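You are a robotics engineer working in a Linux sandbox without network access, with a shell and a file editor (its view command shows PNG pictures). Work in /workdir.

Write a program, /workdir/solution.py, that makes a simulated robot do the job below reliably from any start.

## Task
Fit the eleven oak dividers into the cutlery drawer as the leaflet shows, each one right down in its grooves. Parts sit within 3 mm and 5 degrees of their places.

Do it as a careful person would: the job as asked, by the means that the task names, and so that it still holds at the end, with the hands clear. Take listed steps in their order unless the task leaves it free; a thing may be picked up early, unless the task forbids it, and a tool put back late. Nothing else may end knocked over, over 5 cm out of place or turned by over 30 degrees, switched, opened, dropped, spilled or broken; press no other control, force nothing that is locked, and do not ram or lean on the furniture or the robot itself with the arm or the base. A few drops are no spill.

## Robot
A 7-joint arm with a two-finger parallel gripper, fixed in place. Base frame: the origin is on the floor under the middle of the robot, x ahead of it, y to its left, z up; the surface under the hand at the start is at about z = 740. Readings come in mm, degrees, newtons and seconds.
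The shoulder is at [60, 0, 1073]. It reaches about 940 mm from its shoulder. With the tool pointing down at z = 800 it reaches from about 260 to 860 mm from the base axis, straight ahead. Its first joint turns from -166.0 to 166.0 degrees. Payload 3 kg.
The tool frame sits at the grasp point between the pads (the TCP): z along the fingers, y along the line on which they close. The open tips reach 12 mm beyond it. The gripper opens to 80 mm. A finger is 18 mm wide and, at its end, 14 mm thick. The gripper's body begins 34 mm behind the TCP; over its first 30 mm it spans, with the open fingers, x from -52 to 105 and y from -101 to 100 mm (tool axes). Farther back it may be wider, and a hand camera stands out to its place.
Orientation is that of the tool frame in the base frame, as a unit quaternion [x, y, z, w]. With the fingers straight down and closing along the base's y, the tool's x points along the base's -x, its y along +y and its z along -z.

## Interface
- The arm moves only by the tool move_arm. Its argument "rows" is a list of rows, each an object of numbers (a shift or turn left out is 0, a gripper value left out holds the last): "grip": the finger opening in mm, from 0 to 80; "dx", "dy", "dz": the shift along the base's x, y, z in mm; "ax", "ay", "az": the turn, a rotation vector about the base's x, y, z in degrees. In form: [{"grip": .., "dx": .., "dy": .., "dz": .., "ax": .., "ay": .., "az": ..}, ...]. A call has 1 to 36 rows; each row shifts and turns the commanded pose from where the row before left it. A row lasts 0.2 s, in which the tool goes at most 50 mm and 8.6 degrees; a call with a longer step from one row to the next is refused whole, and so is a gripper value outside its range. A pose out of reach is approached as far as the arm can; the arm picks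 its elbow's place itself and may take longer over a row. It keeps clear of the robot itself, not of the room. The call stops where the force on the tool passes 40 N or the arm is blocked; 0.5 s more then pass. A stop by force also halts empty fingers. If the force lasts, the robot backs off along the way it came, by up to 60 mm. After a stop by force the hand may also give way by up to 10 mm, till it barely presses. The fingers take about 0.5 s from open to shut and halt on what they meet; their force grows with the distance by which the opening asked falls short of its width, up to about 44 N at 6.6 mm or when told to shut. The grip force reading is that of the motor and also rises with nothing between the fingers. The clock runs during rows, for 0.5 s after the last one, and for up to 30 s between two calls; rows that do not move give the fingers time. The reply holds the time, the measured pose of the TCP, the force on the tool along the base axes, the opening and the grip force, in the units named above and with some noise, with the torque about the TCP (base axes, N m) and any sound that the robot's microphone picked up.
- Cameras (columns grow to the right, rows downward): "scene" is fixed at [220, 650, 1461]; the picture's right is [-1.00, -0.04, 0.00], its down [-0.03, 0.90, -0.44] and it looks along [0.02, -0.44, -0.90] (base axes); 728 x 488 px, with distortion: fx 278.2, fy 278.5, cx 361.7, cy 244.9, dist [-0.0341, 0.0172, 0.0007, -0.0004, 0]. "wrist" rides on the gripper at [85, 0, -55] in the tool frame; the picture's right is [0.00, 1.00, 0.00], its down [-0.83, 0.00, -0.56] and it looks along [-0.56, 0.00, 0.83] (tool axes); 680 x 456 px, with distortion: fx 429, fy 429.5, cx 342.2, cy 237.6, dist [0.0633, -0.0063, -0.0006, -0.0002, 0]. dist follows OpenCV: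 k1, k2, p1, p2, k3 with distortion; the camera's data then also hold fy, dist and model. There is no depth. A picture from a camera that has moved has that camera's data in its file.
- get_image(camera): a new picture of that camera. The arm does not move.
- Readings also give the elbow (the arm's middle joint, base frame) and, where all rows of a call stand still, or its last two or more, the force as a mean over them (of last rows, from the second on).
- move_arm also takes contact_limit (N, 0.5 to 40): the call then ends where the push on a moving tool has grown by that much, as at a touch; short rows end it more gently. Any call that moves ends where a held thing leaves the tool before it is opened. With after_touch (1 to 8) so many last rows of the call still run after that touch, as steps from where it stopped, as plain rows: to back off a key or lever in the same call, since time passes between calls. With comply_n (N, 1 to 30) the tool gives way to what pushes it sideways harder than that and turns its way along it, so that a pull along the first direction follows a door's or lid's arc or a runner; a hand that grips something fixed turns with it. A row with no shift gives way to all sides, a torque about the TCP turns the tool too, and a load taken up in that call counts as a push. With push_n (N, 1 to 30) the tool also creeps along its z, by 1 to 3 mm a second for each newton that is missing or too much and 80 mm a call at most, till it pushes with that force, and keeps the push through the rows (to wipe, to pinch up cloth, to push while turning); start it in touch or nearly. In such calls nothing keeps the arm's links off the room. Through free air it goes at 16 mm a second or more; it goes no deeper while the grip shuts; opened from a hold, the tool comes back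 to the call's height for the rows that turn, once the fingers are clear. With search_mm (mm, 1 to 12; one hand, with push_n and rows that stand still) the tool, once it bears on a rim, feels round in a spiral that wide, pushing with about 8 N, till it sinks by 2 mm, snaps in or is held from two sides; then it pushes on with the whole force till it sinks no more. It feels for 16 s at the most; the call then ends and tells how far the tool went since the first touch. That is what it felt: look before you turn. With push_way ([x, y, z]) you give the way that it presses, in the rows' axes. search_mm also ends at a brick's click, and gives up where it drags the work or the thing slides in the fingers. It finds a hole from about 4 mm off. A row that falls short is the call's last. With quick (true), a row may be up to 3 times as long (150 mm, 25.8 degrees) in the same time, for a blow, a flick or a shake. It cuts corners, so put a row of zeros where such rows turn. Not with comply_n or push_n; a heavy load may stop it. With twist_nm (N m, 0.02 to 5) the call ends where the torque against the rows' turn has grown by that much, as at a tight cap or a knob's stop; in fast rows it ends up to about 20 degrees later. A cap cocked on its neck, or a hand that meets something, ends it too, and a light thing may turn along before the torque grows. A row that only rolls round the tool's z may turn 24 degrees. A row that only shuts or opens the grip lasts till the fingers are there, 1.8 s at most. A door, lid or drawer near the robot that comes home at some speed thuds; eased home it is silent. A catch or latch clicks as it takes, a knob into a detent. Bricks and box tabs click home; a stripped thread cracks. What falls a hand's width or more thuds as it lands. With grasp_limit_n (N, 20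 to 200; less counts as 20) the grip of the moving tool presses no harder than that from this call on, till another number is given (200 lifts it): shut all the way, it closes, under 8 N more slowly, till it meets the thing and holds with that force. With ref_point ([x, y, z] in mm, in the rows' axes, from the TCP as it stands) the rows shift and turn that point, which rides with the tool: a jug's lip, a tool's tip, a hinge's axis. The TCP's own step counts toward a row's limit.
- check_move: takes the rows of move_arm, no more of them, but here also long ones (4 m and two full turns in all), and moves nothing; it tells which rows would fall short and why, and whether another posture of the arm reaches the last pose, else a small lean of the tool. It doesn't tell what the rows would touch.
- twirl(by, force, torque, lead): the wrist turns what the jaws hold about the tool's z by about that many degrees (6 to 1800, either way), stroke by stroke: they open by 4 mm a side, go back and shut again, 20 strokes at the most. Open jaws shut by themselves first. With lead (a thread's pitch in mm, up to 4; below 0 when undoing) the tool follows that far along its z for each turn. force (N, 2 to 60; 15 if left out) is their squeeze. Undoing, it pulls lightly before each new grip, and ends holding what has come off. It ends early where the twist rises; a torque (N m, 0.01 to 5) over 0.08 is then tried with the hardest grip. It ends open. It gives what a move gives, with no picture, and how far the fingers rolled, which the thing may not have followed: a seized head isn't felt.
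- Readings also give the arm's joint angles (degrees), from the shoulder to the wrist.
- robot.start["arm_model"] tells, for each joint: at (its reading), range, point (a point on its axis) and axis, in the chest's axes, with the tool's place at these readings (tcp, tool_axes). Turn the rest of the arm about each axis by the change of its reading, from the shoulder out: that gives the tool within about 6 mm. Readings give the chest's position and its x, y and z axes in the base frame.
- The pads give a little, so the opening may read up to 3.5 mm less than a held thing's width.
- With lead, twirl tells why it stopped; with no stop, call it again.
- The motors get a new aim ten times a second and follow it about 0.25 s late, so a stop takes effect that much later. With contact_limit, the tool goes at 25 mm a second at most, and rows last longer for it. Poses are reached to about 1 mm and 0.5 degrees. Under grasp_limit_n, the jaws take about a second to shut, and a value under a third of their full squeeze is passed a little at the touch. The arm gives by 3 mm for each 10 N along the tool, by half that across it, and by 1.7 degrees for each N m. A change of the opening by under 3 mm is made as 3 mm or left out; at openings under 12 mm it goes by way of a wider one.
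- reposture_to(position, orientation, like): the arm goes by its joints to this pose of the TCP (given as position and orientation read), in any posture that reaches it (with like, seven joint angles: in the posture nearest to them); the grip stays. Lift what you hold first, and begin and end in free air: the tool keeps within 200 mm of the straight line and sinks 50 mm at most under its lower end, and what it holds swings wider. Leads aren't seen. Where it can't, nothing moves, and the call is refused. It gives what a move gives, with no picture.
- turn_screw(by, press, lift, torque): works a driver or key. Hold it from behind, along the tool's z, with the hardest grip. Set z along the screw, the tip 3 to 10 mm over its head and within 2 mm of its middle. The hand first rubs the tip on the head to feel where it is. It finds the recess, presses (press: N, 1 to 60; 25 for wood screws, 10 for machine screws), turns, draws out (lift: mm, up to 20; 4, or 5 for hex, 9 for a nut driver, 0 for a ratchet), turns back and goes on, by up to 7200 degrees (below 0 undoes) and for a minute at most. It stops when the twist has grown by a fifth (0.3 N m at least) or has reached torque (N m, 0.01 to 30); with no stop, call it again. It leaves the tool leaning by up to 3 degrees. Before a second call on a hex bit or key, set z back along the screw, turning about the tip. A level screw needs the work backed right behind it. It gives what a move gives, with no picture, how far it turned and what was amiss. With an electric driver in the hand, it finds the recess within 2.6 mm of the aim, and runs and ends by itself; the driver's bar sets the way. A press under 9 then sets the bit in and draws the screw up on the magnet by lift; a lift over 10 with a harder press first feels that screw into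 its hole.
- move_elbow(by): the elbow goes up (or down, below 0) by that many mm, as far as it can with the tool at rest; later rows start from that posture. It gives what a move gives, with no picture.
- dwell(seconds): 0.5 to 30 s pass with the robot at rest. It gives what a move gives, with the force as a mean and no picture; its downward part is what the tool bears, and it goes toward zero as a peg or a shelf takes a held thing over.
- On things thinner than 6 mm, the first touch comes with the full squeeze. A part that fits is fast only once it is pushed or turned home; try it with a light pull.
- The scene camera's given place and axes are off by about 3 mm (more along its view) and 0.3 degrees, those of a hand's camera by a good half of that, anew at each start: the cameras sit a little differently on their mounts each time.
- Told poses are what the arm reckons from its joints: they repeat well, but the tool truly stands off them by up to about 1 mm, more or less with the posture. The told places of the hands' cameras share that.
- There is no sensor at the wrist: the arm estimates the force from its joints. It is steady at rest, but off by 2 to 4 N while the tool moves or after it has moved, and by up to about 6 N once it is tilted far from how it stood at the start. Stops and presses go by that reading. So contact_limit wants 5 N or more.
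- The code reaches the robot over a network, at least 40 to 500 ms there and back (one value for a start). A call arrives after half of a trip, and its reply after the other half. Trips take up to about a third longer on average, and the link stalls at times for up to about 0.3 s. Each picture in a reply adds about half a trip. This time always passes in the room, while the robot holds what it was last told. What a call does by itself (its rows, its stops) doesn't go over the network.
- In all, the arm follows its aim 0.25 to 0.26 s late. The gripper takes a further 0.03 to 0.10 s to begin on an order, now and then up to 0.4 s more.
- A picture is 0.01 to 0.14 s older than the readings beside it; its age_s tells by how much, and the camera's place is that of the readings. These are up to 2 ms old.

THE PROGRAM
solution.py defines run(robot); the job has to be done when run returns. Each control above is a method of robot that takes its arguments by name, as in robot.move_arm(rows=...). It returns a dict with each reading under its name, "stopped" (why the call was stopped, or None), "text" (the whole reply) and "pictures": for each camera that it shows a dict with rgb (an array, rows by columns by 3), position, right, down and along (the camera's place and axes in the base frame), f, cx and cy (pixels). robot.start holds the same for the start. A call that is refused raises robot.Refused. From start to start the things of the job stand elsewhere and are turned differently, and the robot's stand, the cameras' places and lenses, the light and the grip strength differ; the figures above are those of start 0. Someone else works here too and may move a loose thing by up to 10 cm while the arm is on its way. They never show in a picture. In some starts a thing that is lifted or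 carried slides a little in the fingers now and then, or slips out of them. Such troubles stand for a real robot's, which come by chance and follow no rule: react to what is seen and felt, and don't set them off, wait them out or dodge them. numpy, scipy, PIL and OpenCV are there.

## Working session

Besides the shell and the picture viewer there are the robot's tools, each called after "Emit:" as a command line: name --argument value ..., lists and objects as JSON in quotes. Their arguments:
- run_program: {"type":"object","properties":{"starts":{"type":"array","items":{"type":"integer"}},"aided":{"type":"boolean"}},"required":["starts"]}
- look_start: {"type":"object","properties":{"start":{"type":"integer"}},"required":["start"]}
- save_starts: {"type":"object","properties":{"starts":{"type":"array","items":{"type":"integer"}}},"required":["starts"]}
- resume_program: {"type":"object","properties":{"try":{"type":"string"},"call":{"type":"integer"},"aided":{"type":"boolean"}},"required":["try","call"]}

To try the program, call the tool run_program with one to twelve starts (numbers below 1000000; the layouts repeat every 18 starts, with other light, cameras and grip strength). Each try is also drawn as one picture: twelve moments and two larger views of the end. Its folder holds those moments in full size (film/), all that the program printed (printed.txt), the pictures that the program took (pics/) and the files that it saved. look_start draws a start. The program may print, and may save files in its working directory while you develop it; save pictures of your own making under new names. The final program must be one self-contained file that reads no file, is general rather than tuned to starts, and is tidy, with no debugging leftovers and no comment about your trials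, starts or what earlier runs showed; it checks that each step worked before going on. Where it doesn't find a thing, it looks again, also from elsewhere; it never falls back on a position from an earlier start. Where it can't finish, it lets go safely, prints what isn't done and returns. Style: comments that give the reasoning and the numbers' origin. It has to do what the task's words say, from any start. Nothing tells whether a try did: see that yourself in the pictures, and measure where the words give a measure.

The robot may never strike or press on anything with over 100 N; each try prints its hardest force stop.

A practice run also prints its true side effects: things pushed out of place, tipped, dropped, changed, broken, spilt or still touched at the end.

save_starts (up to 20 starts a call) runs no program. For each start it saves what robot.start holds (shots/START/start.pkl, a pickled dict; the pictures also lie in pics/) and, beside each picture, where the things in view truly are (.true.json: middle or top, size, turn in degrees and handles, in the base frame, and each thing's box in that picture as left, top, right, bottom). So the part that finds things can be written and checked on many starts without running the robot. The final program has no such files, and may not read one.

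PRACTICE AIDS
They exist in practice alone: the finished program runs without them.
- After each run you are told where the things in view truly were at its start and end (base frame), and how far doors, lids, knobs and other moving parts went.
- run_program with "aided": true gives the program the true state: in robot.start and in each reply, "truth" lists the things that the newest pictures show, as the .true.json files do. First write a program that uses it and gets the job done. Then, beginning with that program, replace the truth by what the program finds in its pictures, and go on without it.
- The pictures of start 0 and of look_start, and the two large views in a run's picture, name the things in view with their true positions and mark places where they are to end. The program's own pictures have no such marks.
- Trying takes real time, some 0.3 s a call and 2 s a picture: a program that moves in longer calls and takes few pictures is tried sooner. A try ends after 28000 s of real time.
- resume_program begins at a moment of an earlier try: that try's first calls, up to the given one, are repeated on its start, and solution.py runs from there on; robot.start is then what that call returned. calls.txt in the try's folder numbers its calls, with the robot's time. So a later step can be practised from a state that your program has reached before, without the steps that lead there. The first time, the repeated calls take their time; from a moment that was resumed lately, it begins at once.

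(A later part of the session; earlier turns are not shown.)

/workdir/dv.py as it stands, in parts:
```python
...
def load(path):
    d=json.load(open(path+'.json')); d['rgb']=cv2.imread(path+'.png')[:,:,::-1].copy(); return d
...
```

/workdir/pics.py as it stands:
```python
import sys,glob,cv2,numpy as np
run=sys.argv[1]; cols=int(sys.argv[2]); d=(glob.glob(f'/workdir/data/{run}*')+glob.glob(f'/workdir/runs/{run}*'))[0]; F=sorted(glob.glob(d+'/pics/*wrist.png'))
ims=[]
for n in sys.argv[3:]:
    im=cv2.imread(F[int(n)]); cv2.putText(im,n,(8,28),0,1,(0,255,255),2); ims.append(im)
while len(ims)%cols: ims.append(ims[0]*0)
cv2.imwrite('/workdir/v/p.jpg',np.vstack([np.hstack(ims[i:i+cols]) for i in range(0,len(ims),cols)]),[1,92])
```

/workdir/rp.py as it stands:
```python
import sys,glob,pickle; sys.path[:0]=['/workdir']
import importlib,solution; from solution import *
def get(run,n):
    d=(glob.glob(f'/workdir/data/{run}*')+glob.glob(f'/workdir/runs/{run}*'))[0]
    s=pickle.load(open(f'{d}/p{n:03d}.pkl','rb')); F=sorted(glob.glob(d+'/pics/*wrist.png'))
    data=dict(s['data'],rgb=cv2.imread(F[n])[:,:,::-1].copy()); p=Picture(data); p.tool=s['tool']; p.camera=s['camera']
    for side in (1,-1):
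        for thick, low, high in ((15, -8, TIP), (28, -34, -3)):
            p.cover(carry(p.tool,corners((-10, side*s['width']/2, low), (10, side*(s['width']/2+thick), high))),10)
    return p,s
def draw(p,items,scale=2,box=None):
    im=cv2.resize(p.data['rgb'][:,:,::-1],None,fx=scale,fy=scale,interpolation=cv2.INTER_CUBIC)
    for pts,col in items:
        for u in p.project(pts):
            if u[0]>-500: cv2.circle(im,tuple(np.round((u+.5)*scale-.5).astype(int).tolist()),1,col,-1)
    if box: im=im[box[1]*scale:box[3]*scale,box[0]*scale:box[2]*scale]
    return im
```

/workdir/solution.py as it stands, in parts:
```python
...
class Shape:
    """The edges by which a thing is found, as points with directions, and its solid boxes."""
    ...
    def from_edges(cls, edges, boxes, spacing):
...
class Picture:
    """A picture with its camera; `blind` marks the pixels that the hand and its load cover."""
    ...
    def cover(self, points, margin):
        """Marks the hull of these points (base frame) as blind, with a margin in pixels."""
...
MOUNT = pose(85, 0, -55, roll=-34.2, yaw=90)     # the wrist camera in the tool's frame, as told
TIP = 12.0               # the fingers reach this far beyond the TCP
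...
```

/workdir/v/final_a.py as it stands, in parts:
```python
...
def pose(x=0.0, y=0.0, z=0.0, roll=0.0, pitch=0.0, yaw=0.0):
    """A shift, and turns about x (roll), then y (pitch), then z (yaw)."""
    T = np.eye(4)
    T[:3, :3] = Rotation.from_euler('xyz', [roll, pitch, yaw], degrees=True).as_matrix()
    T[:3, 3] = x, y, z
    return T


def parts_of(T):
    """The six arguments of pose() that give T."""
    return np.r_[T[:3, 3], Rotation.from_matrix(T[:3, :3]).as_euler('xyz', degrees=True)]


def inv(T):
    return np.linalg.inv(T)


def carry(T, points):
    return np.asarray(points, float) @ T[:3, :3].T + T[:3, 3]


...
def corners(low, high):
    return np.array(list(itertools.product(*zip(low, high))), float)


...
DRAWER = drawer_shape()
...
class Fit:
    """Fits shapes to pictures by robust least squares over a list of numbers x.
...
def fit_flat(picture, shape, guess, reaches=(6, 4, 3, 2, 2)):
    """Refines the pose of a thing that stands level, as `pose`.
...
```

```bash
cd /workdir && cp -r runs/034_* data/ && grep -vE "^  (mv|grip)" data/034_start120/log.txt | cut -c1-330 | head -70; python pics.py 034_start120 3 1 4 5 6 7 8
```

```text
  PIC 1 dtool [-0.20 0.20 -0.22 -0.01 -0.05 0.05]
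  PIC 2 dtool [0.46 0.23 -0.27 -0.05 -0.04 -0.05]
  PIC 3 dtool [0.26 -0.21 -0.31 -0.09 0.02 0.06]
 find drawer (([494.66 401.84 -46.73] 992 0.94) ([468.76 428.45 -46.63] 587 0.56) ([783.82 36.10 45.47] 405 0.40) ([134.24 703.66 -134.74] 369 0.37) ([808.71 65.98 -134.67] 355 0.41) ([221.44 602.90 43.46] 290 0.31))
  PIC 4 dtool [0.09 0.29 0.12 -0.01 -0.08 0.07]
 confirm drawer [494.01 402.50 804.59 0.00 0.00 -46.74] 0.91 (0.86 554) (0.97 433) 0.90
  PIC 5 dtool [-0.07 -0.07 -0.12 -0.04 -0.09 -0.08]
  PIC 6 dtool [0.05 0.19 0.00 -0.10 -0.02 -0.02]
  PIC 7 dtool [0.14 0.10 -0.32 -0.02 -0.12 -0.04]
  PIC 8 dtool [0.12 0.05 -0.14 -0.03 -0.01 -0.02]
calib [-4.64 -4.37 -3.67 -0.06 0.78 -0.53 -1.01 -5.48 1.04 0.75] [0.24 0.20 0.13 0.02 0.04 0.03 0.09 0.07 0.14 0.04] 0.84 (([-0.45 0.06 -0.14 0.02] 0.94) ([-0.36 0.27 -1.00 0.10] 0.85) ([0.25 -0.07 0.01 -0.14] 0.94) ([0.06 -0.09 1.07 0.01] 0.84) ([0.15 0.08 -0.00 0.24] 0.93))
  PIC 9 dtool [-0.06 0.08 -0.17 -0.05 -0.04 0.03]
 confirm drawer [493.96 402.71 804.55 0.00 0.00 -46.71] 0.89 (0.82 545) (0.98 429) 0.89
  PIC 10 dtool [-0.10 0.47 0.18 -0.02 0.02 -0.07]
  PIC 11 dtool [-0.05 -0.07 0.17 -0.05 -0.11 0.04]
  PIC 12 dtool [-0.10 -0.00 -0.11 -0.06 -0.04 -0.05]
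  PIC 13 dtool [0.16 -0.27 0.11 -0.08 -0.11 -0.08]
calib [-4.86 -3.79 -4.48 -0.02 0.83 -0.51 -1.20 -5.75 1.94 0.72] [0.22 0.19 0.13 0.02 0.03 0.03 0.07 0.06 0.14 0.04] 0.85 (([-0.49 0.12 -0.22 0.04] 0.93) ([0.03 0.27 -0.85 0.08] 0.88) ([0.30 -0.13 0.01 -0.17] 0.94) ([-0.02 -0.04 0.99 0.02] 0.85) ([0.09 -0.08 0.06 0.21] 0.95))
  PIC 14 dtool [-0.32 0.10 -0.11 -0.02 -0.03 0.01]
  PIC 15 dtool [-0.09 0.28 0.37 -0.05 -0.06 -0.03]
  PIC 16 dtool [-0.03 0.20 -0.16 -0.13 -0.05 -0.06]
 find stand of crosswise boards (([205.08 714.54 44.94] 769 0.94) ([730.39 54.67 61.92] 617 0.78) ([181.71 737.48 -135.07] 572 0.72) ([743.28 78.11 -117.93] 572 0.73) ([302.69 602.01 50.17] 198 0.26) ([282.67 576.54 48.63] 179 0.24))
  PIC 17 dtool [0.27 0.06 -0.22 -0.00 -0.02 0.04]
 confirm stand of crosswise boards [208.82 712.76 794.59 0.00 0.00 44.93] 0.94 (0.97 734) (0.81 178) 0.90
 find stand of lengthwise boards (([718.01 66.41 61.99] 828 0.96) ([726.93 82.92 62.04] 724 0.84) ([213.49 698.35 -134.94] 583 0.63) ([190.35 722.06 45.05] 571 0.63) ([310.87 612.99 -135.90] 257 0.32) ([289.71 618.17 43.94] 198 0.28))
  PIC 18 dtool [-0.14 0.09 -0.41 -0.04 -0.06 0.08]
 confirm stand of lengthwise boards [718.55 63.71 793.99 0.00 0.00 62.04] 0.92 (0.94 852) (0.79 156) 0.88
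== end liner
  PIC 19 dtool [-0.03 -0.07 -0.17 -0.01 0.02 0.11]
 follow stand of crosswise boards [-1.63 -0.02 -0.41 0.10] err [0.09 0.04 0.10 0.02] sup 0.94 (0.95 671) (0.90 134)
 board end liner [-0.05 -0.05 0.23 -0.08] 1.00
 prior [-44.58 0.78 -1.97 -0.26 -0.02 0.19]
  PIC 20 dtool [0.29 0.13 -0.03 -0.10 -0.03 0.03]
 follow drawer [-2.25 0.84 -0.22 0.11] err [0.11 0.21 0.17 0.03] sup 0.67 (0.40 186) (0.85 283)
  PIC 21 dtool [-0.15 -0.03 -0.01 -0.09 0.06 -0.08]
   kept 52 161 moved 86 181 [5.57 -1.25 -10.99 0.61 1.80 0.52]
  held [5.57 -1.25 -10.99 0.61 1.80 0.52] sup (0.49 84) (0.00 7) (0.50 90)
  PIC 22 dtool [-0.04 -0.18 -0.28 -0.03 -0.01 -0.08]
 follow drawer [0.87 1.80 0.74 -0.20] err [0.09 0.07 0.12 0.02] sup 0.92 (0.94 194) (0.91 284)
  PIC 23 dtool [0.03 0.14 0.17 0.03 -0.09 0.04]
   kept 52 163 moved 89 181 [6.29 -1.13 -11.62 0.74 1.19 0.46]
  held [6.29 -1.13 -11.62 0.74 1.19 0.46] sup (0.51 84) (0.14 7) (0.50 90)
  PIC 24 dtool [-0.19 -0.17 0.22 -0.12 -0.04 0.03]
 follow drawer [-0.52 0.79 1.10 0.04] err [0.08 0.09 0.12 0.03] sup 0.82 (0.86 175) (0.79 253)
  PIC 25 dtool [0.20 0.29 -0.12 -0.03 0.06 -0.04]
   kept 52 160 moved 91 181 [6.64 -1.17 -11.41 0.88 0.49 0.34]
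  held [6.64 -1.17 -11.41 0.88 0.49 0.34] sup (0.52 84) (0.14 7) (0.51 90)
  PIC 26 dtool [-0.02 0.10 0.21 -0.01 -0.05 -0.03]
 follow drawer [0.18 0.01 1.01 0.01] err [0.08 0.08 0.12 0.02] sup 0.93 (0.92 185) (0.93 280)
  PIC 27 dtool [0.27 -0.23 0.10 -0.03 -0.05 -0.04]
   kept 56 161 moved 10 103 [-7.49 -1.84 12.26 0.58 16.66 0.01]
  held [3.36 -2.40 0.01 0.99 0.00 0.15] sup (0.16 64) (0.00 7) (0.51 90)
  PIC 28 dtool [-0.01 0.14 0.04 -0.01 -0.05 0.00]
 confirm drawer [488.79 400.05 806.40 0.00 0.00 -45.98] 0.89 (0.90 578) (0.87 471) 0.96
  PIC 29 dtool [0.12 0.05 0.02 0.06 -0.06 -0.06]
 confirm stand of crosswise boards [209.04 712.35 794.52 0.00 0.00 45.14] 0.94 (0.95 604) (0.90 164) 0.90
  PIC 30 dtool [-0.07 0.18 -0.10 -0.11 0.00 -0.01]
  PIC 31 dtool [0.17 -0.23 -0.14 -0.04 -0.11 0.03]
  PIC 32 dtool [-0.26 -0.03 0.25 -0.02 -0.00 -0.09]
  PIC 33 dtool [0.06 0.05 -0.21 -0.02 -0.07 -0.05]
 follow stand of crosswise boards [-2.78 -0.02 0.70 -0.22] err [0.16 0.26 0.38 0.07] sup 0.97 (1.00 349) (0.84 67)
 follow stand of lengthwise boards [0.00 0.00 0.00 0.00] err [10.00 10.00 1.00 5.00] sup 0.00 (0.00 0) (0.00 0)
 follow stand of lengthwise boards [0.00 0.00 0.00 0.00] err [10.00 10.00 1.00 5.00] sup 0.00 (0.00 0) (0.00 0)
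 seek 4 (([-233.91 -33.79 87.01 -0.18 0.06 -89.53] 713 0.61 -4.92) ([-233.90 -33.79 87.02 -0.16 0.06 -89.53] 708 0.60 -4.92) ([-233.90 -33.79 87.02 -0.16 0.06 -89.53] 708 0.60 -4.92))
 plan 12.00 True [-44.60 0.00 -2.00 0.00 -0.00 0.00] tilt 0.19 rest False
 SLIPPED [-233.45 -33.24 112.43 -0.15 -0.06 -89.51]
  PIC 34 dtool [-0.11 -0.09 -0.02 -0.07 -0.06 0.02]
 confirm drawer [488.83 399.86 806.25 0.00 0.00 -45.96] 0.88 (0.88 578) (0.88 471) 0.96
  PIC 35 dtool [0.10 -0.00 -0.10 0.03 -0.03 -0.02]
 confirm stand of crosswise boards [208.79 712.38 794.47 0.00 0.00 45.13] 0.92 (0.94 590) (0.87 163) 0.88
```

View /workdir/v/p.jpg

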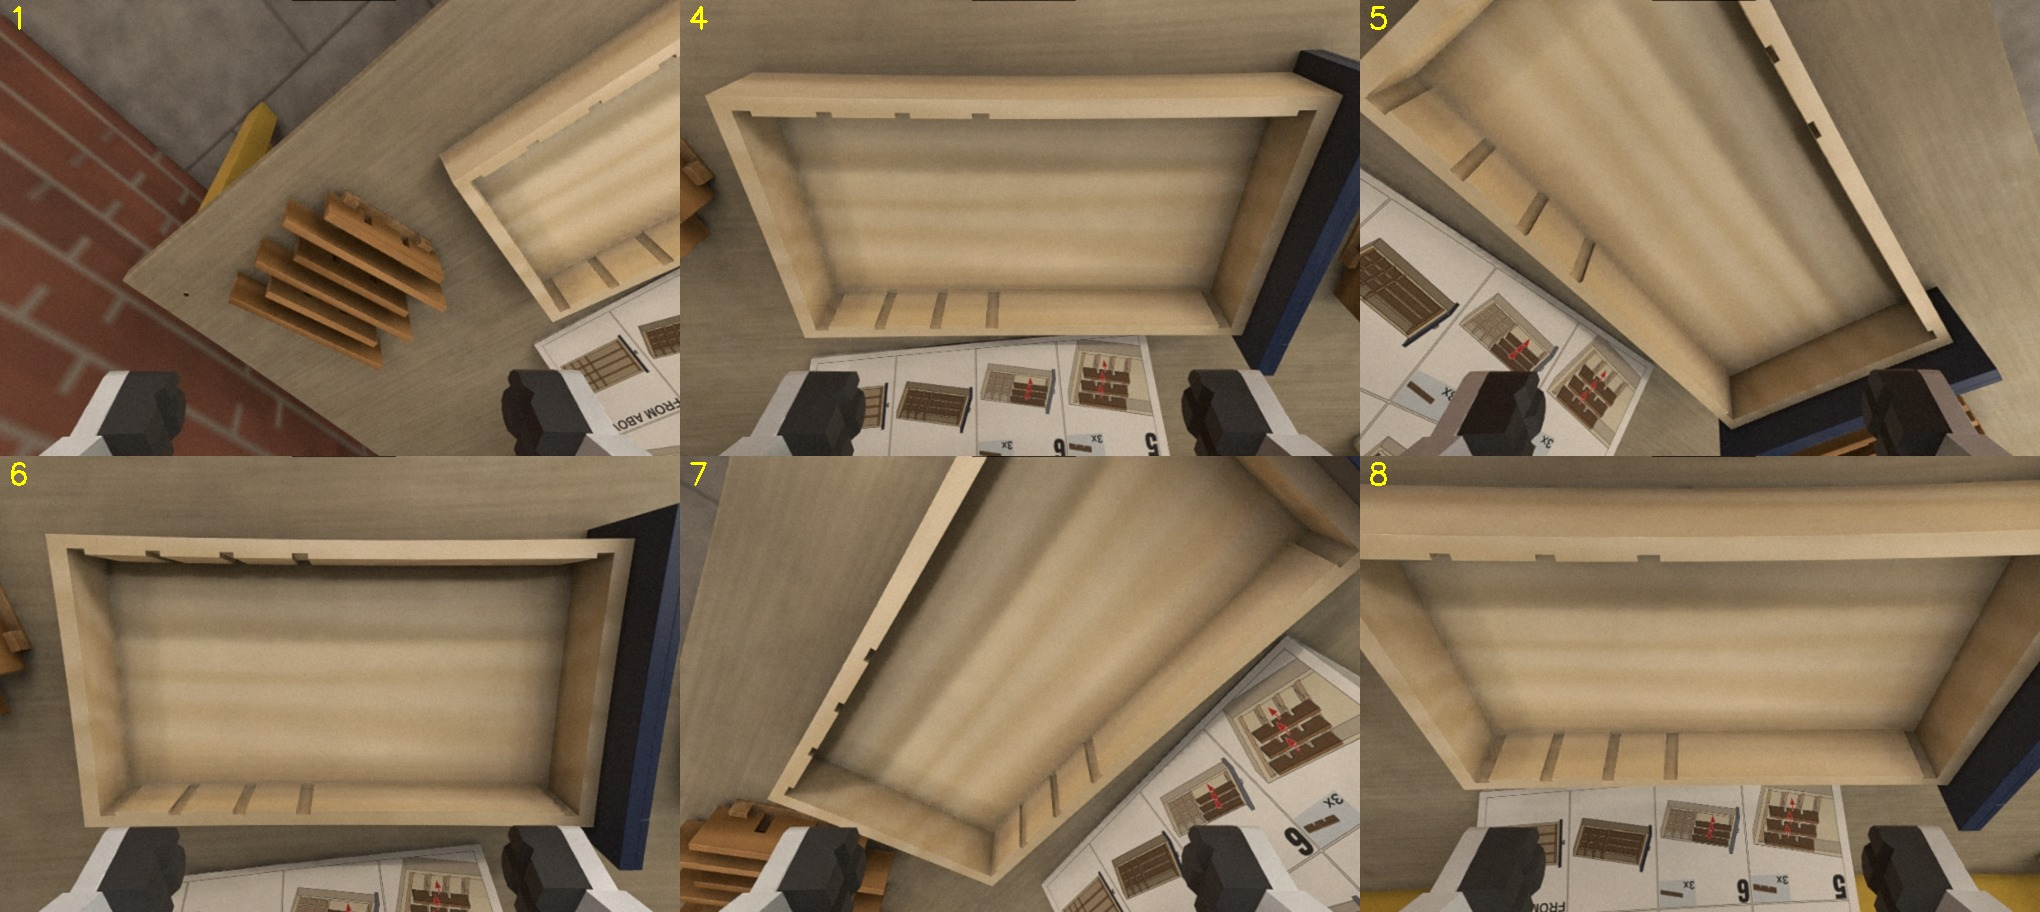

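```bash
cd /workdir && grep -h "^calib" data/0[12]*/log.txt | sed -E 's/\] \[[^]]*\]/]/' | cut -c1-260 | sort -u | head -50; cat data/034_start120/pics/005_wrist.json | head -c 900
```

```text
calib [-0.10 -0.43 -1.53 -0.03 0.04 0.02 0.54 1.17 1.28 -0.03] 0.92 (([-0.24 -0.10 -0.14 0.01] 0.96) ([-0.55 -0.04 -0.32 0.03] 0.98) ([0.27 -0.03 -0.34 -0.06] 0.84) ([0.48 0.14 0.34 -0.02] 0.97) ([0.10 -0.06 0.07 0.07] 0.89))
calib [-0.28 0.13 0.55 -0.08 -0.24 -0.02 2.47 0.85 0.03 -0.03] 0.99 (([-0.07 -0.03 -0.06 -0.01] 1.00) ([0.28 -0.02 0.28 0.01] 0.98) ([-0.04 0.00 -0.09 0.06] 0.95) ([0.09 0.00 0.06 -0.04] 0.98) ([-0.05 0.10 -0.14 -0.01] 0.99))
calib [-0.51 -0.92 0.93 0.09 0.12 0.05 -0.64 -0.87 -1.54 -0.02] 0.93 (([0.08 0.20 -0.08 0.01] 0.92) ([0.58 -0.01 -0.13 0.05] 0.89) ([-0.07 -0.00 -0.07 -0.01] 0.97) ([-0.36 -0.12 0.28 -0.04] 0.91) ([-0.09 -0.01 0.01 0.02] 0.92))
calib [-0.57 -0.01 4.39 0.03 0.20 -0.08 -1.03 2.19 -3.65 0.13] 0.96 (([-0.05 0.12 -0.07 0.01] 0.99) ([1.00 -0.08 0.31 -0.01] 0.94) ([-0.14 -0.03 -0.37 -0.01] 0.95) ([-0.30 -0.05 0.08 -0.05] 0.93) ([0.02 -0.14 0.18 0.03] 0.98))
calib [-0.67 1.86 -0.43 -0.10 0.17 -0.06 -0.52 1.77 2.06 0.10] 0.98 (([-0.23 0.03 -0.23 0.01] 0.99) ([-0.32 0.07 -0.17 0.01] 0.98) ([0.11 -0.01 0.04 -0.08] 0.98) ([-0.19 -0.12 0.58 0.05] 0.98) ([-0.08 0.12 -0.11 0.07] 0.98))
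calib [-0.75 1.66 -0.24 -0.11 0.19 -0.09 -0.55 1.80 1.81 0.14] 0.98 (([-0.19 -0.01 -0.21 0.01] 0.99) ([-0.41 0.09 -0.30 0.03] 0.97) ([0.11 0.03 0.08 -0.07] 0.98) ([-0.24 -0.16 0.63 0.04] 1.00) ([-0.07 0.19 -0.09 0.09] 0.98))
calib [0.10 1.16 -1.90 0.05 -0.09 0.10 0.23 -0.41 2.07 -0.11] 0.98 (([0.32 0.04 -0.09 -0.01] 1.00) ([-0.20 0.01 -0.01 0.02] 0.98) ([-0.21 -0.02 -0.09 0.03] 0.97) ([-0.09 0.05 -0.08 -0.03] 0.98) ([-0.06 -0.06 0.08 -0.03] 0.99))
calib [0.13 1.47 -2.46 -0.10 0.17 0.11 -1.84 0.24 3.46 -0.06] 0.91 (([0.04 0.11 -0.20 0.00] 0.95) ([-0.22 0.03 0.02 0.00] 0.96) ([-0.02 -0.03 0.14 -0.01] 0.88) ([0.26 -0.07 0.59 0.00] 0.91) ([-0.49 0.25 -0.48 0.03] 0.95))
calib [0.18 4.34 -2.53 -0.05 0.28 -0.18 -2.39 2.43 4.64 0.24] 0.96 (([-0.00 0.06 0.07 0.01] 0.97) ([0.01 -0.03 0.09 0.03] 0.96) ([0.04 -0.03 0.02 0.00] 0.94) ([-0.06 0.04 -0.21 -0.05] 0.94) ([-0.02 -0.02 -0.05 -0.02] 0.96))
calib [0.22 0.50 2.10 -0.15 -0.03 0.15 -0.22 2.26 -0.84 -0.17] 0.98 (([0.04 0.05 0.04 0.01] 1.00) ([0.23 -0.07 0.18 -0.02] 0.97) ([-0.01 0.00 0.08 0.02] 0.97) ([-0.01 -0.01 -0.08 -0.03] 0.99) ([-0.11 0.11 -0.18 0.02] 0.98))
calib [0.23 1.78 -2.58 -0.02 -0.25 0.06 1.91 -0.07 3.18 -0.16] 0.98 (([-0.01 0.22 0.03 0.03] 1.00) ([0.33 -0.19 0.39 0.01] 0.98) ([-0.01 -0.05 0.04 0.05] 0.97) ([-0.14 0.04 -0.31 -0.06] 0.98) ([0.04 0.04 -0.18 -0.05] 0.97))
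calib [0.26 0.96 1.48 -0.15 -0.01 0.14 -0.17 2.29 0.45 -0.17] 0.97 (([-0.16 0.08 -0.48 0.02] 1.00) ([-0.66 0.09 -0.12 0.01] 0.96) ([0.00 0.01 0.13 0.02] 0.97) ([0.30 0.01 0.18 -0.02] 0.99))
calib [0.36 0.19 -1.48 0.27 -0.23 -0.13 1.86 -2.01 0.33 0.07] 0.98 (([-0.02 -0.02 -0.10 -0.02] 0.99) ([0.33 -0.04 0.17 0.05] 0.96) ([-0.09 0.02 -0.22 0.06] 0.97) ([-0.33 0.09 -0.29 -0.09] 0.97) ([0.07 -0.10 0.23 -0.01] 1.00))
calib [0.60 0.93 -2.96 -0.20 -0.05 -0.14 -0.07 -0.07 4.01 0.12] 0.92 (([-0.02 -0.05 -0.19 0.01] 0.92) ([-0.58 0.04 0.24 0.01] 0.97) ([0.08 -0.00 -0.32 -0.01] 0.88) ([0.12 0.06 0.17 -0.05] 0.88) ([0.05 0.08 0.18 0.01] 0.92))
calib [0.68 1.14 -3.18 -0.18 -0.06 -0.10 0.02 -0.08 4.19 0.08] 0.91 (([-0.04 -0.01 -0.16 0.01] 0.91) ([-0.48 0.02 0.18 0.02] 0.98) ([0.04 -0.01 -0.21 -0.01] 0.89) ([0.07 0.03 0.13 -0.04] 0.92) ([0.04 0.07 0.17 0.01] 0.90))
calib [0.70 2.52 -2.72 -0.01 -0.02 0.15 0.81 -0.85 3.76 -0.16] 0.93 (([-0.02 0.20 -0.09 0.00] 0.94) ([-0.17 0.00 0.23 0.02] 0.98) ([0.15 -0.02 -0.26 0.01] 0.85) ([-0.02 -0.01 0.05 -0.03] 0.96) ([0.05 -0.03 0.04 0.01] 0.94))
calib [0.72 -0.59 2.22 -0.07 -0.16 0.01 0.97 1.21 -1.66 -0.06] 0.98 (([-0.27 -0.10 -0.17 0.00] 1.00) ([0.37 -0.04 0.16 0.01] 0.96) ([0.07 0.05 -0.16 0.02] 0.99) ([-0.28 -0.02 0.08 -0.03] 0.98) ([0.09 0.02 0.13 0.00] 0.95))
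calib [0.73 -0.48 -0.50 -0.02 -0.25 0.04 1.50 -0.71 0.66 -0.10] 0.97 (([-0.13 0.16 -0.42 0.00] 0.97) ([0.09 -0.02 0.15 -0.01] 0.96) ([-0.00 0.00 0.21 0.04] 0.97) ([0.14 -0.04 0.16 -0.02] 0.98) ([-0.14 0.11 -0.18 -0.00] 0.96))
calib [0.73 0.87 -3.15 -0.01 -0.03 0.27 -0.89 -1.05 3.04 -0.29] 0.97 (([0.08 0.04 0.07 0.01] 0.99) ([0.25 0.06 -0.30 0.03] 0.95) ([-0.17 -0.01 -0.26 0.03] 0.96) ([-0.42 -0.02 0.09 -0.05] 0.98) ([0.03 -0.11 0.16 -0.02] 0.97))
calib [0.74 0.42 2.67 0.05 0.06 -0.09 -1.24 1.65 -2.21 0.10] 0.99 (([0.13 -0.04 0.04 0.01] 1.00) ([-0.06 -0.04 0.18 -0.01] 0.96) ([-0.07 -0.00 0.02 0.02] 1.00) ([0.07 0.03 -0.04 -0.04] 0.98) ([-0.09 0.12 -0.20 -0.01] 0.98))
calib [0.84 0.39 -0.46 -0.15 -0.07 0.22 -0.51 0.83 1.45 -0.25] 0.95 (([-0.02 -0.01 -0.16 0.00] 0.97) ([-0.21 -0.07 0.14 -0.03] 0.98) ([0.07 0.06 0.23 -0.01] 0.92) ([-0.19 -0.04 0.11 0.01] 0.94) ([0.03 0.17 -0.19 0.01] 0.95))
calib [0.89 0.43 -0.38 -0.15 -0.08 0.22 -0.41 0.89 1.40 -0.24] 0.95 (([-0.04 -0.01 -0.18 -0.00] 0.97) ([-0.30 -0.07 0.15 -0.02] 0.98) ([0.08 0.06 0.21 0.01] 0.91) ([-0.27 -0.03 0.15 0.00] 0.94) ([0.10 0.19 -0.23 0.01] 0.96))
calib [0.98 0.32 -0.45 -0.15 -0.09 0.25 -0.49 0.74 1.46 -0.27] 0.96 (([-0.04 0.02 -0.23 -0.01] 0.96) ([-0.22 -0.07 0.12 -0.03] 0.98) ([0.07 0.06 0.28 -0.00] 0.96) ([-0.31 -0.05 0.14 0.02] 0.95) ([0.01 0.18 -0.20 0.01] 0.96))
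calib [2.12 -1.01 -2.48 0.04 -0.13 0.12 -1.23 -2.42 1.37 -0.15] 0.99 (([0.10 -0.02 -0.09 -0.00] 0.99) ([0.55 0.03 -0.12 0.02] 0.97) ([-0.24 0.03 -0.28 -0.00] 1.00) ([-0.07 -0.03 -0.01 -0.03] 0.98) ([-0.09 -0.05 0.21 0.03] 0.99))
calib [2.45 1.74 -1.48 -0.01 0.13 0.18 -3.90 0.89 2.46 -0.13] 0.99 (([0.05 -0.25 -0.21 -0.02] 1.00) ([0.15 0.00 0.16 -0.01] 0.97) ([-0.12 0.04 -0.18 0.04] 0.99) ([-0.07 0.06 -0.09 -0.03] 0.99) ([0.04 -0.11 0.33 -0.02] 0.98))
calib [2.61 1.98 -1.96 0.20 -0.01 0.01 -3.04 -0.52 2.03 -0.03] 0.96 (([0.42 0.09 -0.27 0.01] 0.99) ([-0.33 0.07 -0.24 0.04] 0.96) ([-0.31 0.00 -0.20 -0.00] 0.98) ([0.01 -0.03 0.15 -0.03] 0.98) ([-0.12 -0.04 0.07 -0.00] 0.99))
{"position": [293.8, 211.3, 1185.0], "right": [-0.6663, 0.7456, -0.0011], "down": [0.6164, 0.5516, 0.562], "along": [0.4197, 0.3738, -0.8272], "f": 429.0, "cx": 342.2, "cy": 237.6, "fy": 429.5, "dist": [0.0633, -0.0063, -0.0006, -0.0002, 0], "model": "radial", "age_s": 0.03}
```

```bash
cd /workdir && cat > tt.py <<'E'
from mock import *
import sys
run=sys.argv[1]; ns=list(map(int,sys.argv[2:]))
P=[get(run,n) for n in ns]; pictures=[p for p,s in P]; guess=P[-1][1]['things'][0][0]
print([ (pictures[0].data[k]) for k in ('f','fy','cx','cy','dist')])
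C=np.eye(4); D=guess
for it in range(4):
    def parts(x): return C@pose(*x[:6]), D@pose(*x[6:9],yaw=x[9])
    def poses(x):
        c,d=parts(x); return [inv(p.told@c)@d for p in pictures]
    fit=Fit([(p,DRAWER) for p in pictures],poses,(3,3,3,.4,.4,.4,10,10,2,2),(9,7,5,4,3,2,2))
    C,D=parts(fit.x)
    for p in pictures: p.camera=p.told@C
    print(parts_of(C),parts_of(D),round(fit.support,3),[fit_flat(p,DRAWER,D).x.round(1).tolist() for p in pictures])
cv2.imwrite('v/p.jpg',np.vstack([np.hstack([draw(p,[(carry(D,DRAWER.points[::2]),(0,0,255))],scale=2) for p in pictures[i:i+2]]) for i in (1,3)]))
E
python tt.py 034_start120 4 5 6 7 8
```

```text
[429.0, 429.5, 342.2, 237.6, array([ 0.06, -0.01, -0.  , -0.  ,  0.  ])]
[-4.64 -4.37 -3.67 -0.06  0.78 -0.53] [489.33 399.47 805.62   0.     0.   -45.99] 0.838 [[-0.5, 0.1, -0.1, 0.0], [-0.4, 0.3, -1.0, 0.1], [0.2, -0.1, 0.0, -0.1], [0.1, -0.1, 1.1, 0.0], [0.1, 0.1, -0.0, 0.2]]
[-4.93 -4.38 -3.75 -0.06  0.83 -0.54] [489.21 399.51 805.67   0.     0.   -45.97] 0.834 [[-0.5, 0.0, -0.1, 0.0], [-0.2, 0.3, -1.0, 0.1], [0.3, -0.1, 0.0, -0.1], [0.0, -0.1, 1.1, 0.0], [0.2, 0.1, -0.0, 0.2]]
[-4.95 -4.37 -3.75 -0.06  0.83 -0.54] [489.2  399.51 805.67   0.     0.   -45.97] 0.833 [[-0.5, 0.0, -0.1, 0.0], [-0.2, 0.3, -1.0, 0.1], [0.3, -0.1, 0.0, -0.1], [0.0, -0.1, 1.1, 0.0], [0.2, 0.1, -0.0, 0.2]]
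[-4.95 -4.37 -3.75 -0.06  0.83 -0.54] [489.2  399.51 805.67   0.     0.   -45.97] 0.833 [[-0.5, 0.0, -0.1, 0.0], [-0.2, 0.3, -1.0, 0.1], [0.3, -0.1, 0.0, -0.1], [0.0, -0.1, 1.1, 0.0], [0.2, 0.1, -0.0, 0.2]]
```

View /workdir/v/p.jpg

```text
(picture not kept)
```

```bash
cd /workdir && cat > tt2.py <<'E'
from mock import *
import sys
run=sys.argv[1]; ns=list(map(int,sys.argv[2:]))
P=[get(run,n) for n in ns]; pictures=[p for p,s in P]; guess=P[-1][1]['things'][0][0]
# each picture on its own: the drawer's pose with all six freedoms
rel=[]
for p in pictures:
    p.camera=p.told
    f=fit_flat(p,DRAWER,guess,(14,11,9,6,4,3,2,2)); T=f.pose
    for _ in range(2):
        g=Fit([(p,DRAWER)],lambda x:[inv(p.told)@T@pose(*x)],(10,10,10,2,2,2),(6,4,3,2,2)); T=T@pose(*g.x)
    print(parts_of(f.pose),round(f.support,2),'|',parts_of(T),round(g.support,2)); rel.append(inv(p.told)@T)
from scipy.optimize import least_squares
def res(x):
    C=pose(*x[:6]); D=guess@pose(*x[6:12])
    return np.concatenate([(carry(p.told@C@r,corners((-200,-110,0),(200,110,0)))-carry(D,corners((-200,-110,0),(200,110,0)))).ravel() for p,r in zip(pictures,rel)])
r=least_squares(res,np.zeros(12)); print(r.x[:6],parts_of(guess@pose(*r.x[6:])),np.sqrt(np.mean(r.fun**2)))
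E
python tt2.py 034_start120 4 5 6 7 8;  python tt2.py 028_start114 4 5 6 7 8
```

```text
[494.02 402.5  804.55   0.     0.   -46.74] 0.91 | [493.05 403.58 804.66   0.06  -0.56 -46.91] 0.94
[490.34 403.33 804.59   0.     0.   -46.73] 0.81 | [487.99 405.62 804.16   0.25  -0.49 -46.87] 0.87
[494.06 401.15 802.85   0.     0.   -46.87] 0.92 | [493.18 402.08 802.85   0.08  -0.56 -46.83] 0.94
[494.76 398.02 805.8    0.     0.   -46.84] 0.77 | [494.08 398.87 805.57  -0.17  -0.39 -46.9 ] 0.85
[493.91 402.95 805.77   0.     0.   -46.59] 0.89 | [492.6  404.37 805.83   0.05  -0.48 -46.85] 0.96
[-1.88 -4.15 -4.24 -0.06  0.36 -0.09] [488.78 400.04 806.18   0.1   -0.29 -46.61] 0.4567755463337815
[458.89 278.11 804.04   0.     0.   -44.7 ] 0.99 | [459.33 277.68 804.04   0.01   0.24 -44.62] 1.0
[458.75 276.22 804.32   0.     0.   -44.71] 0.99 | [458.95 276.08 804.23   0.01   0.08 -44.67] 0.99
[457.86 277.08 804.33   0.     0.   -44.69] 0.97 | [458.4  276.54 804.36   0.     0.33 -44.7 ] 0.97
[460.06 278.4  803.79   0.     0.   -44.79] 0.97 | [460.38 277.87 804.01   0.02   0.26 -44.68] 0.98
[459.4  278.3  803.9    0.     0.   -44.76] 0.97 | [460.04 277.66 803.89  -0.02   0.22 -44.63] 0.97
[-0.07  1.41 -2.68 -0.09 -0.22  0.17] [460.4  276.51 807.36   0.08   0.15 -44.91] 0.15302514398492922
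```

```bash
cd /workdir && python - <<'E'
import glob,json,cv2,numpy as np
F={}
for f in sorted(glob.glob('runs/*/pics/000_wrist.png')+glob.glob('data/*/pics/000_wrist.png')):
    import os
    d=f.split('/')[1]; s=int(d.split('start')[1]); j=json.load(open(f[:-3]+'json'))
    if abs(j['down'][2]-0.562)<0.01 and j['position'][2]>1050: F.setdefault(s,f)
print(len(F),sorted(F)); print({tuple(map(str,(json.load(open(f[:-3]+'json'))[k] for k in ('f','fy','cx','cy','dist')))) for f in F.values()})
print(os.listdir('shots'))
ims=[]
for s in (120,114,3):
    im=cv2.imread(F[s])[350:456]; ims.append(np.hstack([cv2.resize(im[:,a:a+190],None,fx=4,fy=4,interpolation=cv2.INTER_CUBIC) for a in (20,475)]))
cv2.imwrite('v/p.jpg',np.vstack(ims))
E
```

```text
Traceback (most recent call last):
  File "<stdin>", line 5, in <module>
IndexError: list index out of range
```

View /workdir/v/p.jpg

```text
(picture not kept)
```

```bash
cd /workdir && cp -r runs/033_* data/ 2>/dev/null; cat > fing.py <<'E'
import glob,json,cv2,numpy as np,os
def runs():
    F={}
    for f in sorted(glob.glob('/workdir/data/*_start*/pics/000_wrist.png')):
        d=os.path.dirname(os.path.dirname(f)); s=int(d.split('start')[1])
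        if os.path.exists(d+'/calls.txt') and float(open(d+'/calls.txt').readline().split()[1])<10: F[s]=d
    return F
E
python - <<'E'
from fing import *
F=runs(); print(len(F),{s:os.path.basename(d)[:3] for s,d in F.items()}); print({tuple(map(str,(json.load(open(d+'/pics/000_wrist.json'))[k] for k in ('f','fy','cx','cy','dist')))) for d in F.values()})
ims=[]
for s in (120,114):
    im=cv2.imread(F[s]+'/pics/000_wrist.png')[356:456]; ims.append(np.hstack([cv2.resize(im[:,a:a+170],None,fx=4,fy=4,interpolation=cv2.INTER_CUBIC) for a in (30,485)]))
cv2.imwrite('v/p.jpg',np.vstack(ims))
E
du -sh data; df -h . | tail -1
```

```text
29 {15: '014', 3: '014', 7: '013', 9: '013', 0: '015', 10: '015', 12: '015', 5: '015', 108: '028', 109: '028', 110: '028', 111: '028', 112: '028', 113: '028', 114: '028', 115: '028', 116: '028', 117: '033', 118: '033', 119: '033', 120: '034', 121: '033', 122: '033', 123: '033', 124: '033', 125: '033', 126: '033', 127: '033', 128: '033'}
{('429.0', '429.5', '342.2', '237.6', '[0.0633, -0.0063, -0.0006, -0.0002, 0]')}
1.4G	data
/dev/vda        252G  5.1G   77G   7% /
```

View /workdir/v/p.jpg

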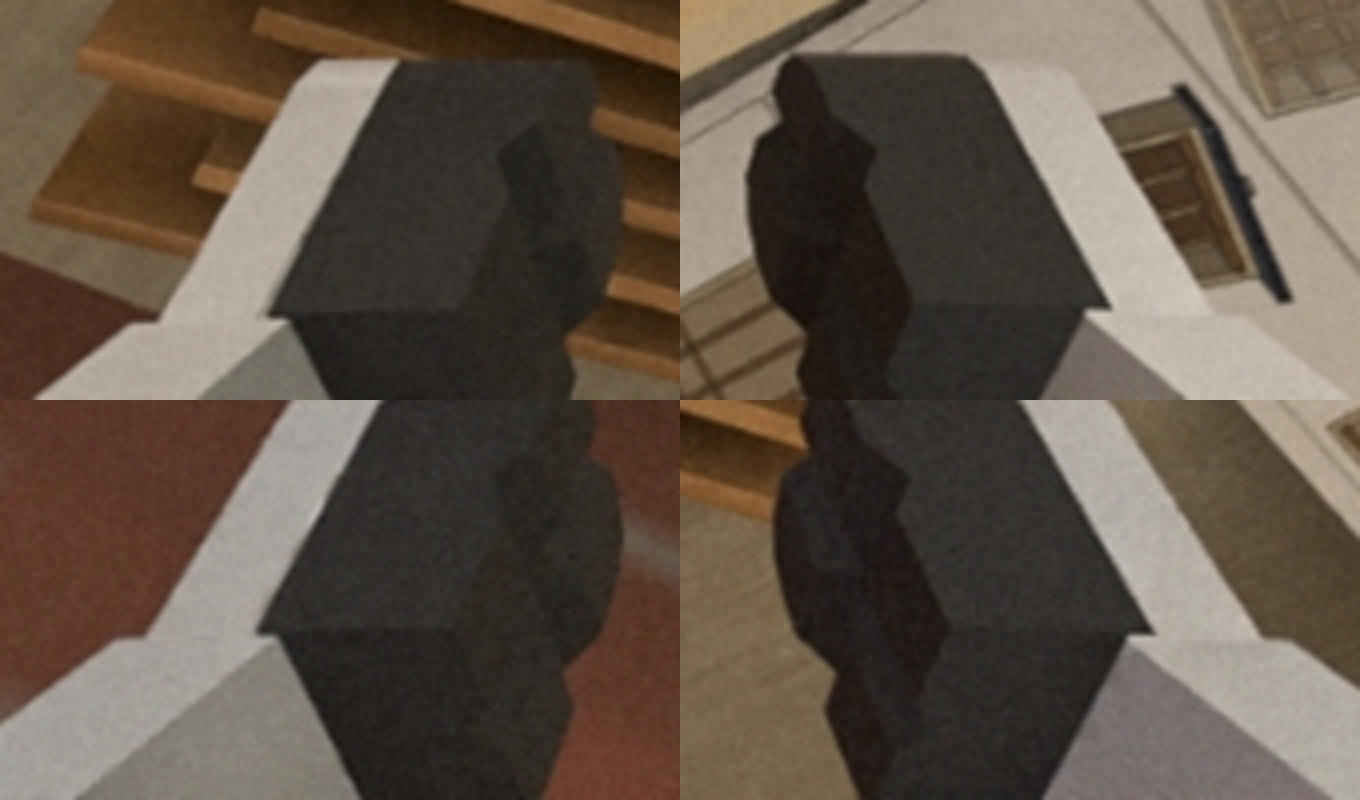

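```bash
cd /workdir && cat >> fing.py <<'E'
from rp import *
import solution; solution.LOG=lambda *a:None
def load(f):
    j=json.load(open(f[:-3]+'json')); j['rgb']=cv2.imread(f)[:,:,::-1].copy(); p=Picture(j); p.tool=p.told@inv(MOUNT); return p
def masked(f,width=80):
    p=load(f)
    for side in (1,-1):
        for thick, low, high in ((15, -8, TIP), (28, -34, -3)):
            p.cover(carry(p.tool,corners((-10, side*width/2, low), (10, side*(width/2+thick), high))),10)
    return p
def calib_files(d):
    """The five pictures of the first calibration."""
    F=sorted(glob.glob(d+'/pics/*wrist.png')); Z=[json.load(open(f[:-3]+'json')) for f in F[:14]]
    i=next(i for i,j in enumerate(Z) if i>3 and j['along'][2]<-0.95)   # the steep one
    return F[i-2:i+3]
def fingers(q,w=80):
    ya,yb,zt,zs,xf=q; E=[]
    for s in (1,-1):
        a,b=s*(w/2+ya),s*(w/2+yb)
        E+=[((xf,a,zs),(xf,a,zt-1)),((xf,b,zs),(xf,b,zt-1)),((xf,s*(w/2+2),zt),(xf,a,zt)),((xf-1,a-s*1.0,zs),(xf-7,a-s*1.0,zs))]
    return Shape.from_edges(E,np.zeros((0,2,3)),0.5)
E
cat > tt.py <<'E'
from fing import *
F=runs(); ims=[]
for s,C in ((120,(-1.88,-4.15,-4.24,-.06,.36,-.09)),(114,(-.07,1.41,-2.68,-.09,-.22,.17))):
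    p=load(calib_files(F[s])[0]); p.camera=p.told@pose(*C)
    im=draw(p,[(carry(p.tool,fingers((9,14,12,-7,9)).points),(0,0,255))],scale=4)
    ims.append(np.hstack([im[1340:,a*4:a*4+680] for a in (30,485)]))
cv2.imwrite('v/p.jpg',np.vstack(ims))
E
python tt.py
```

```text
(no output)
```

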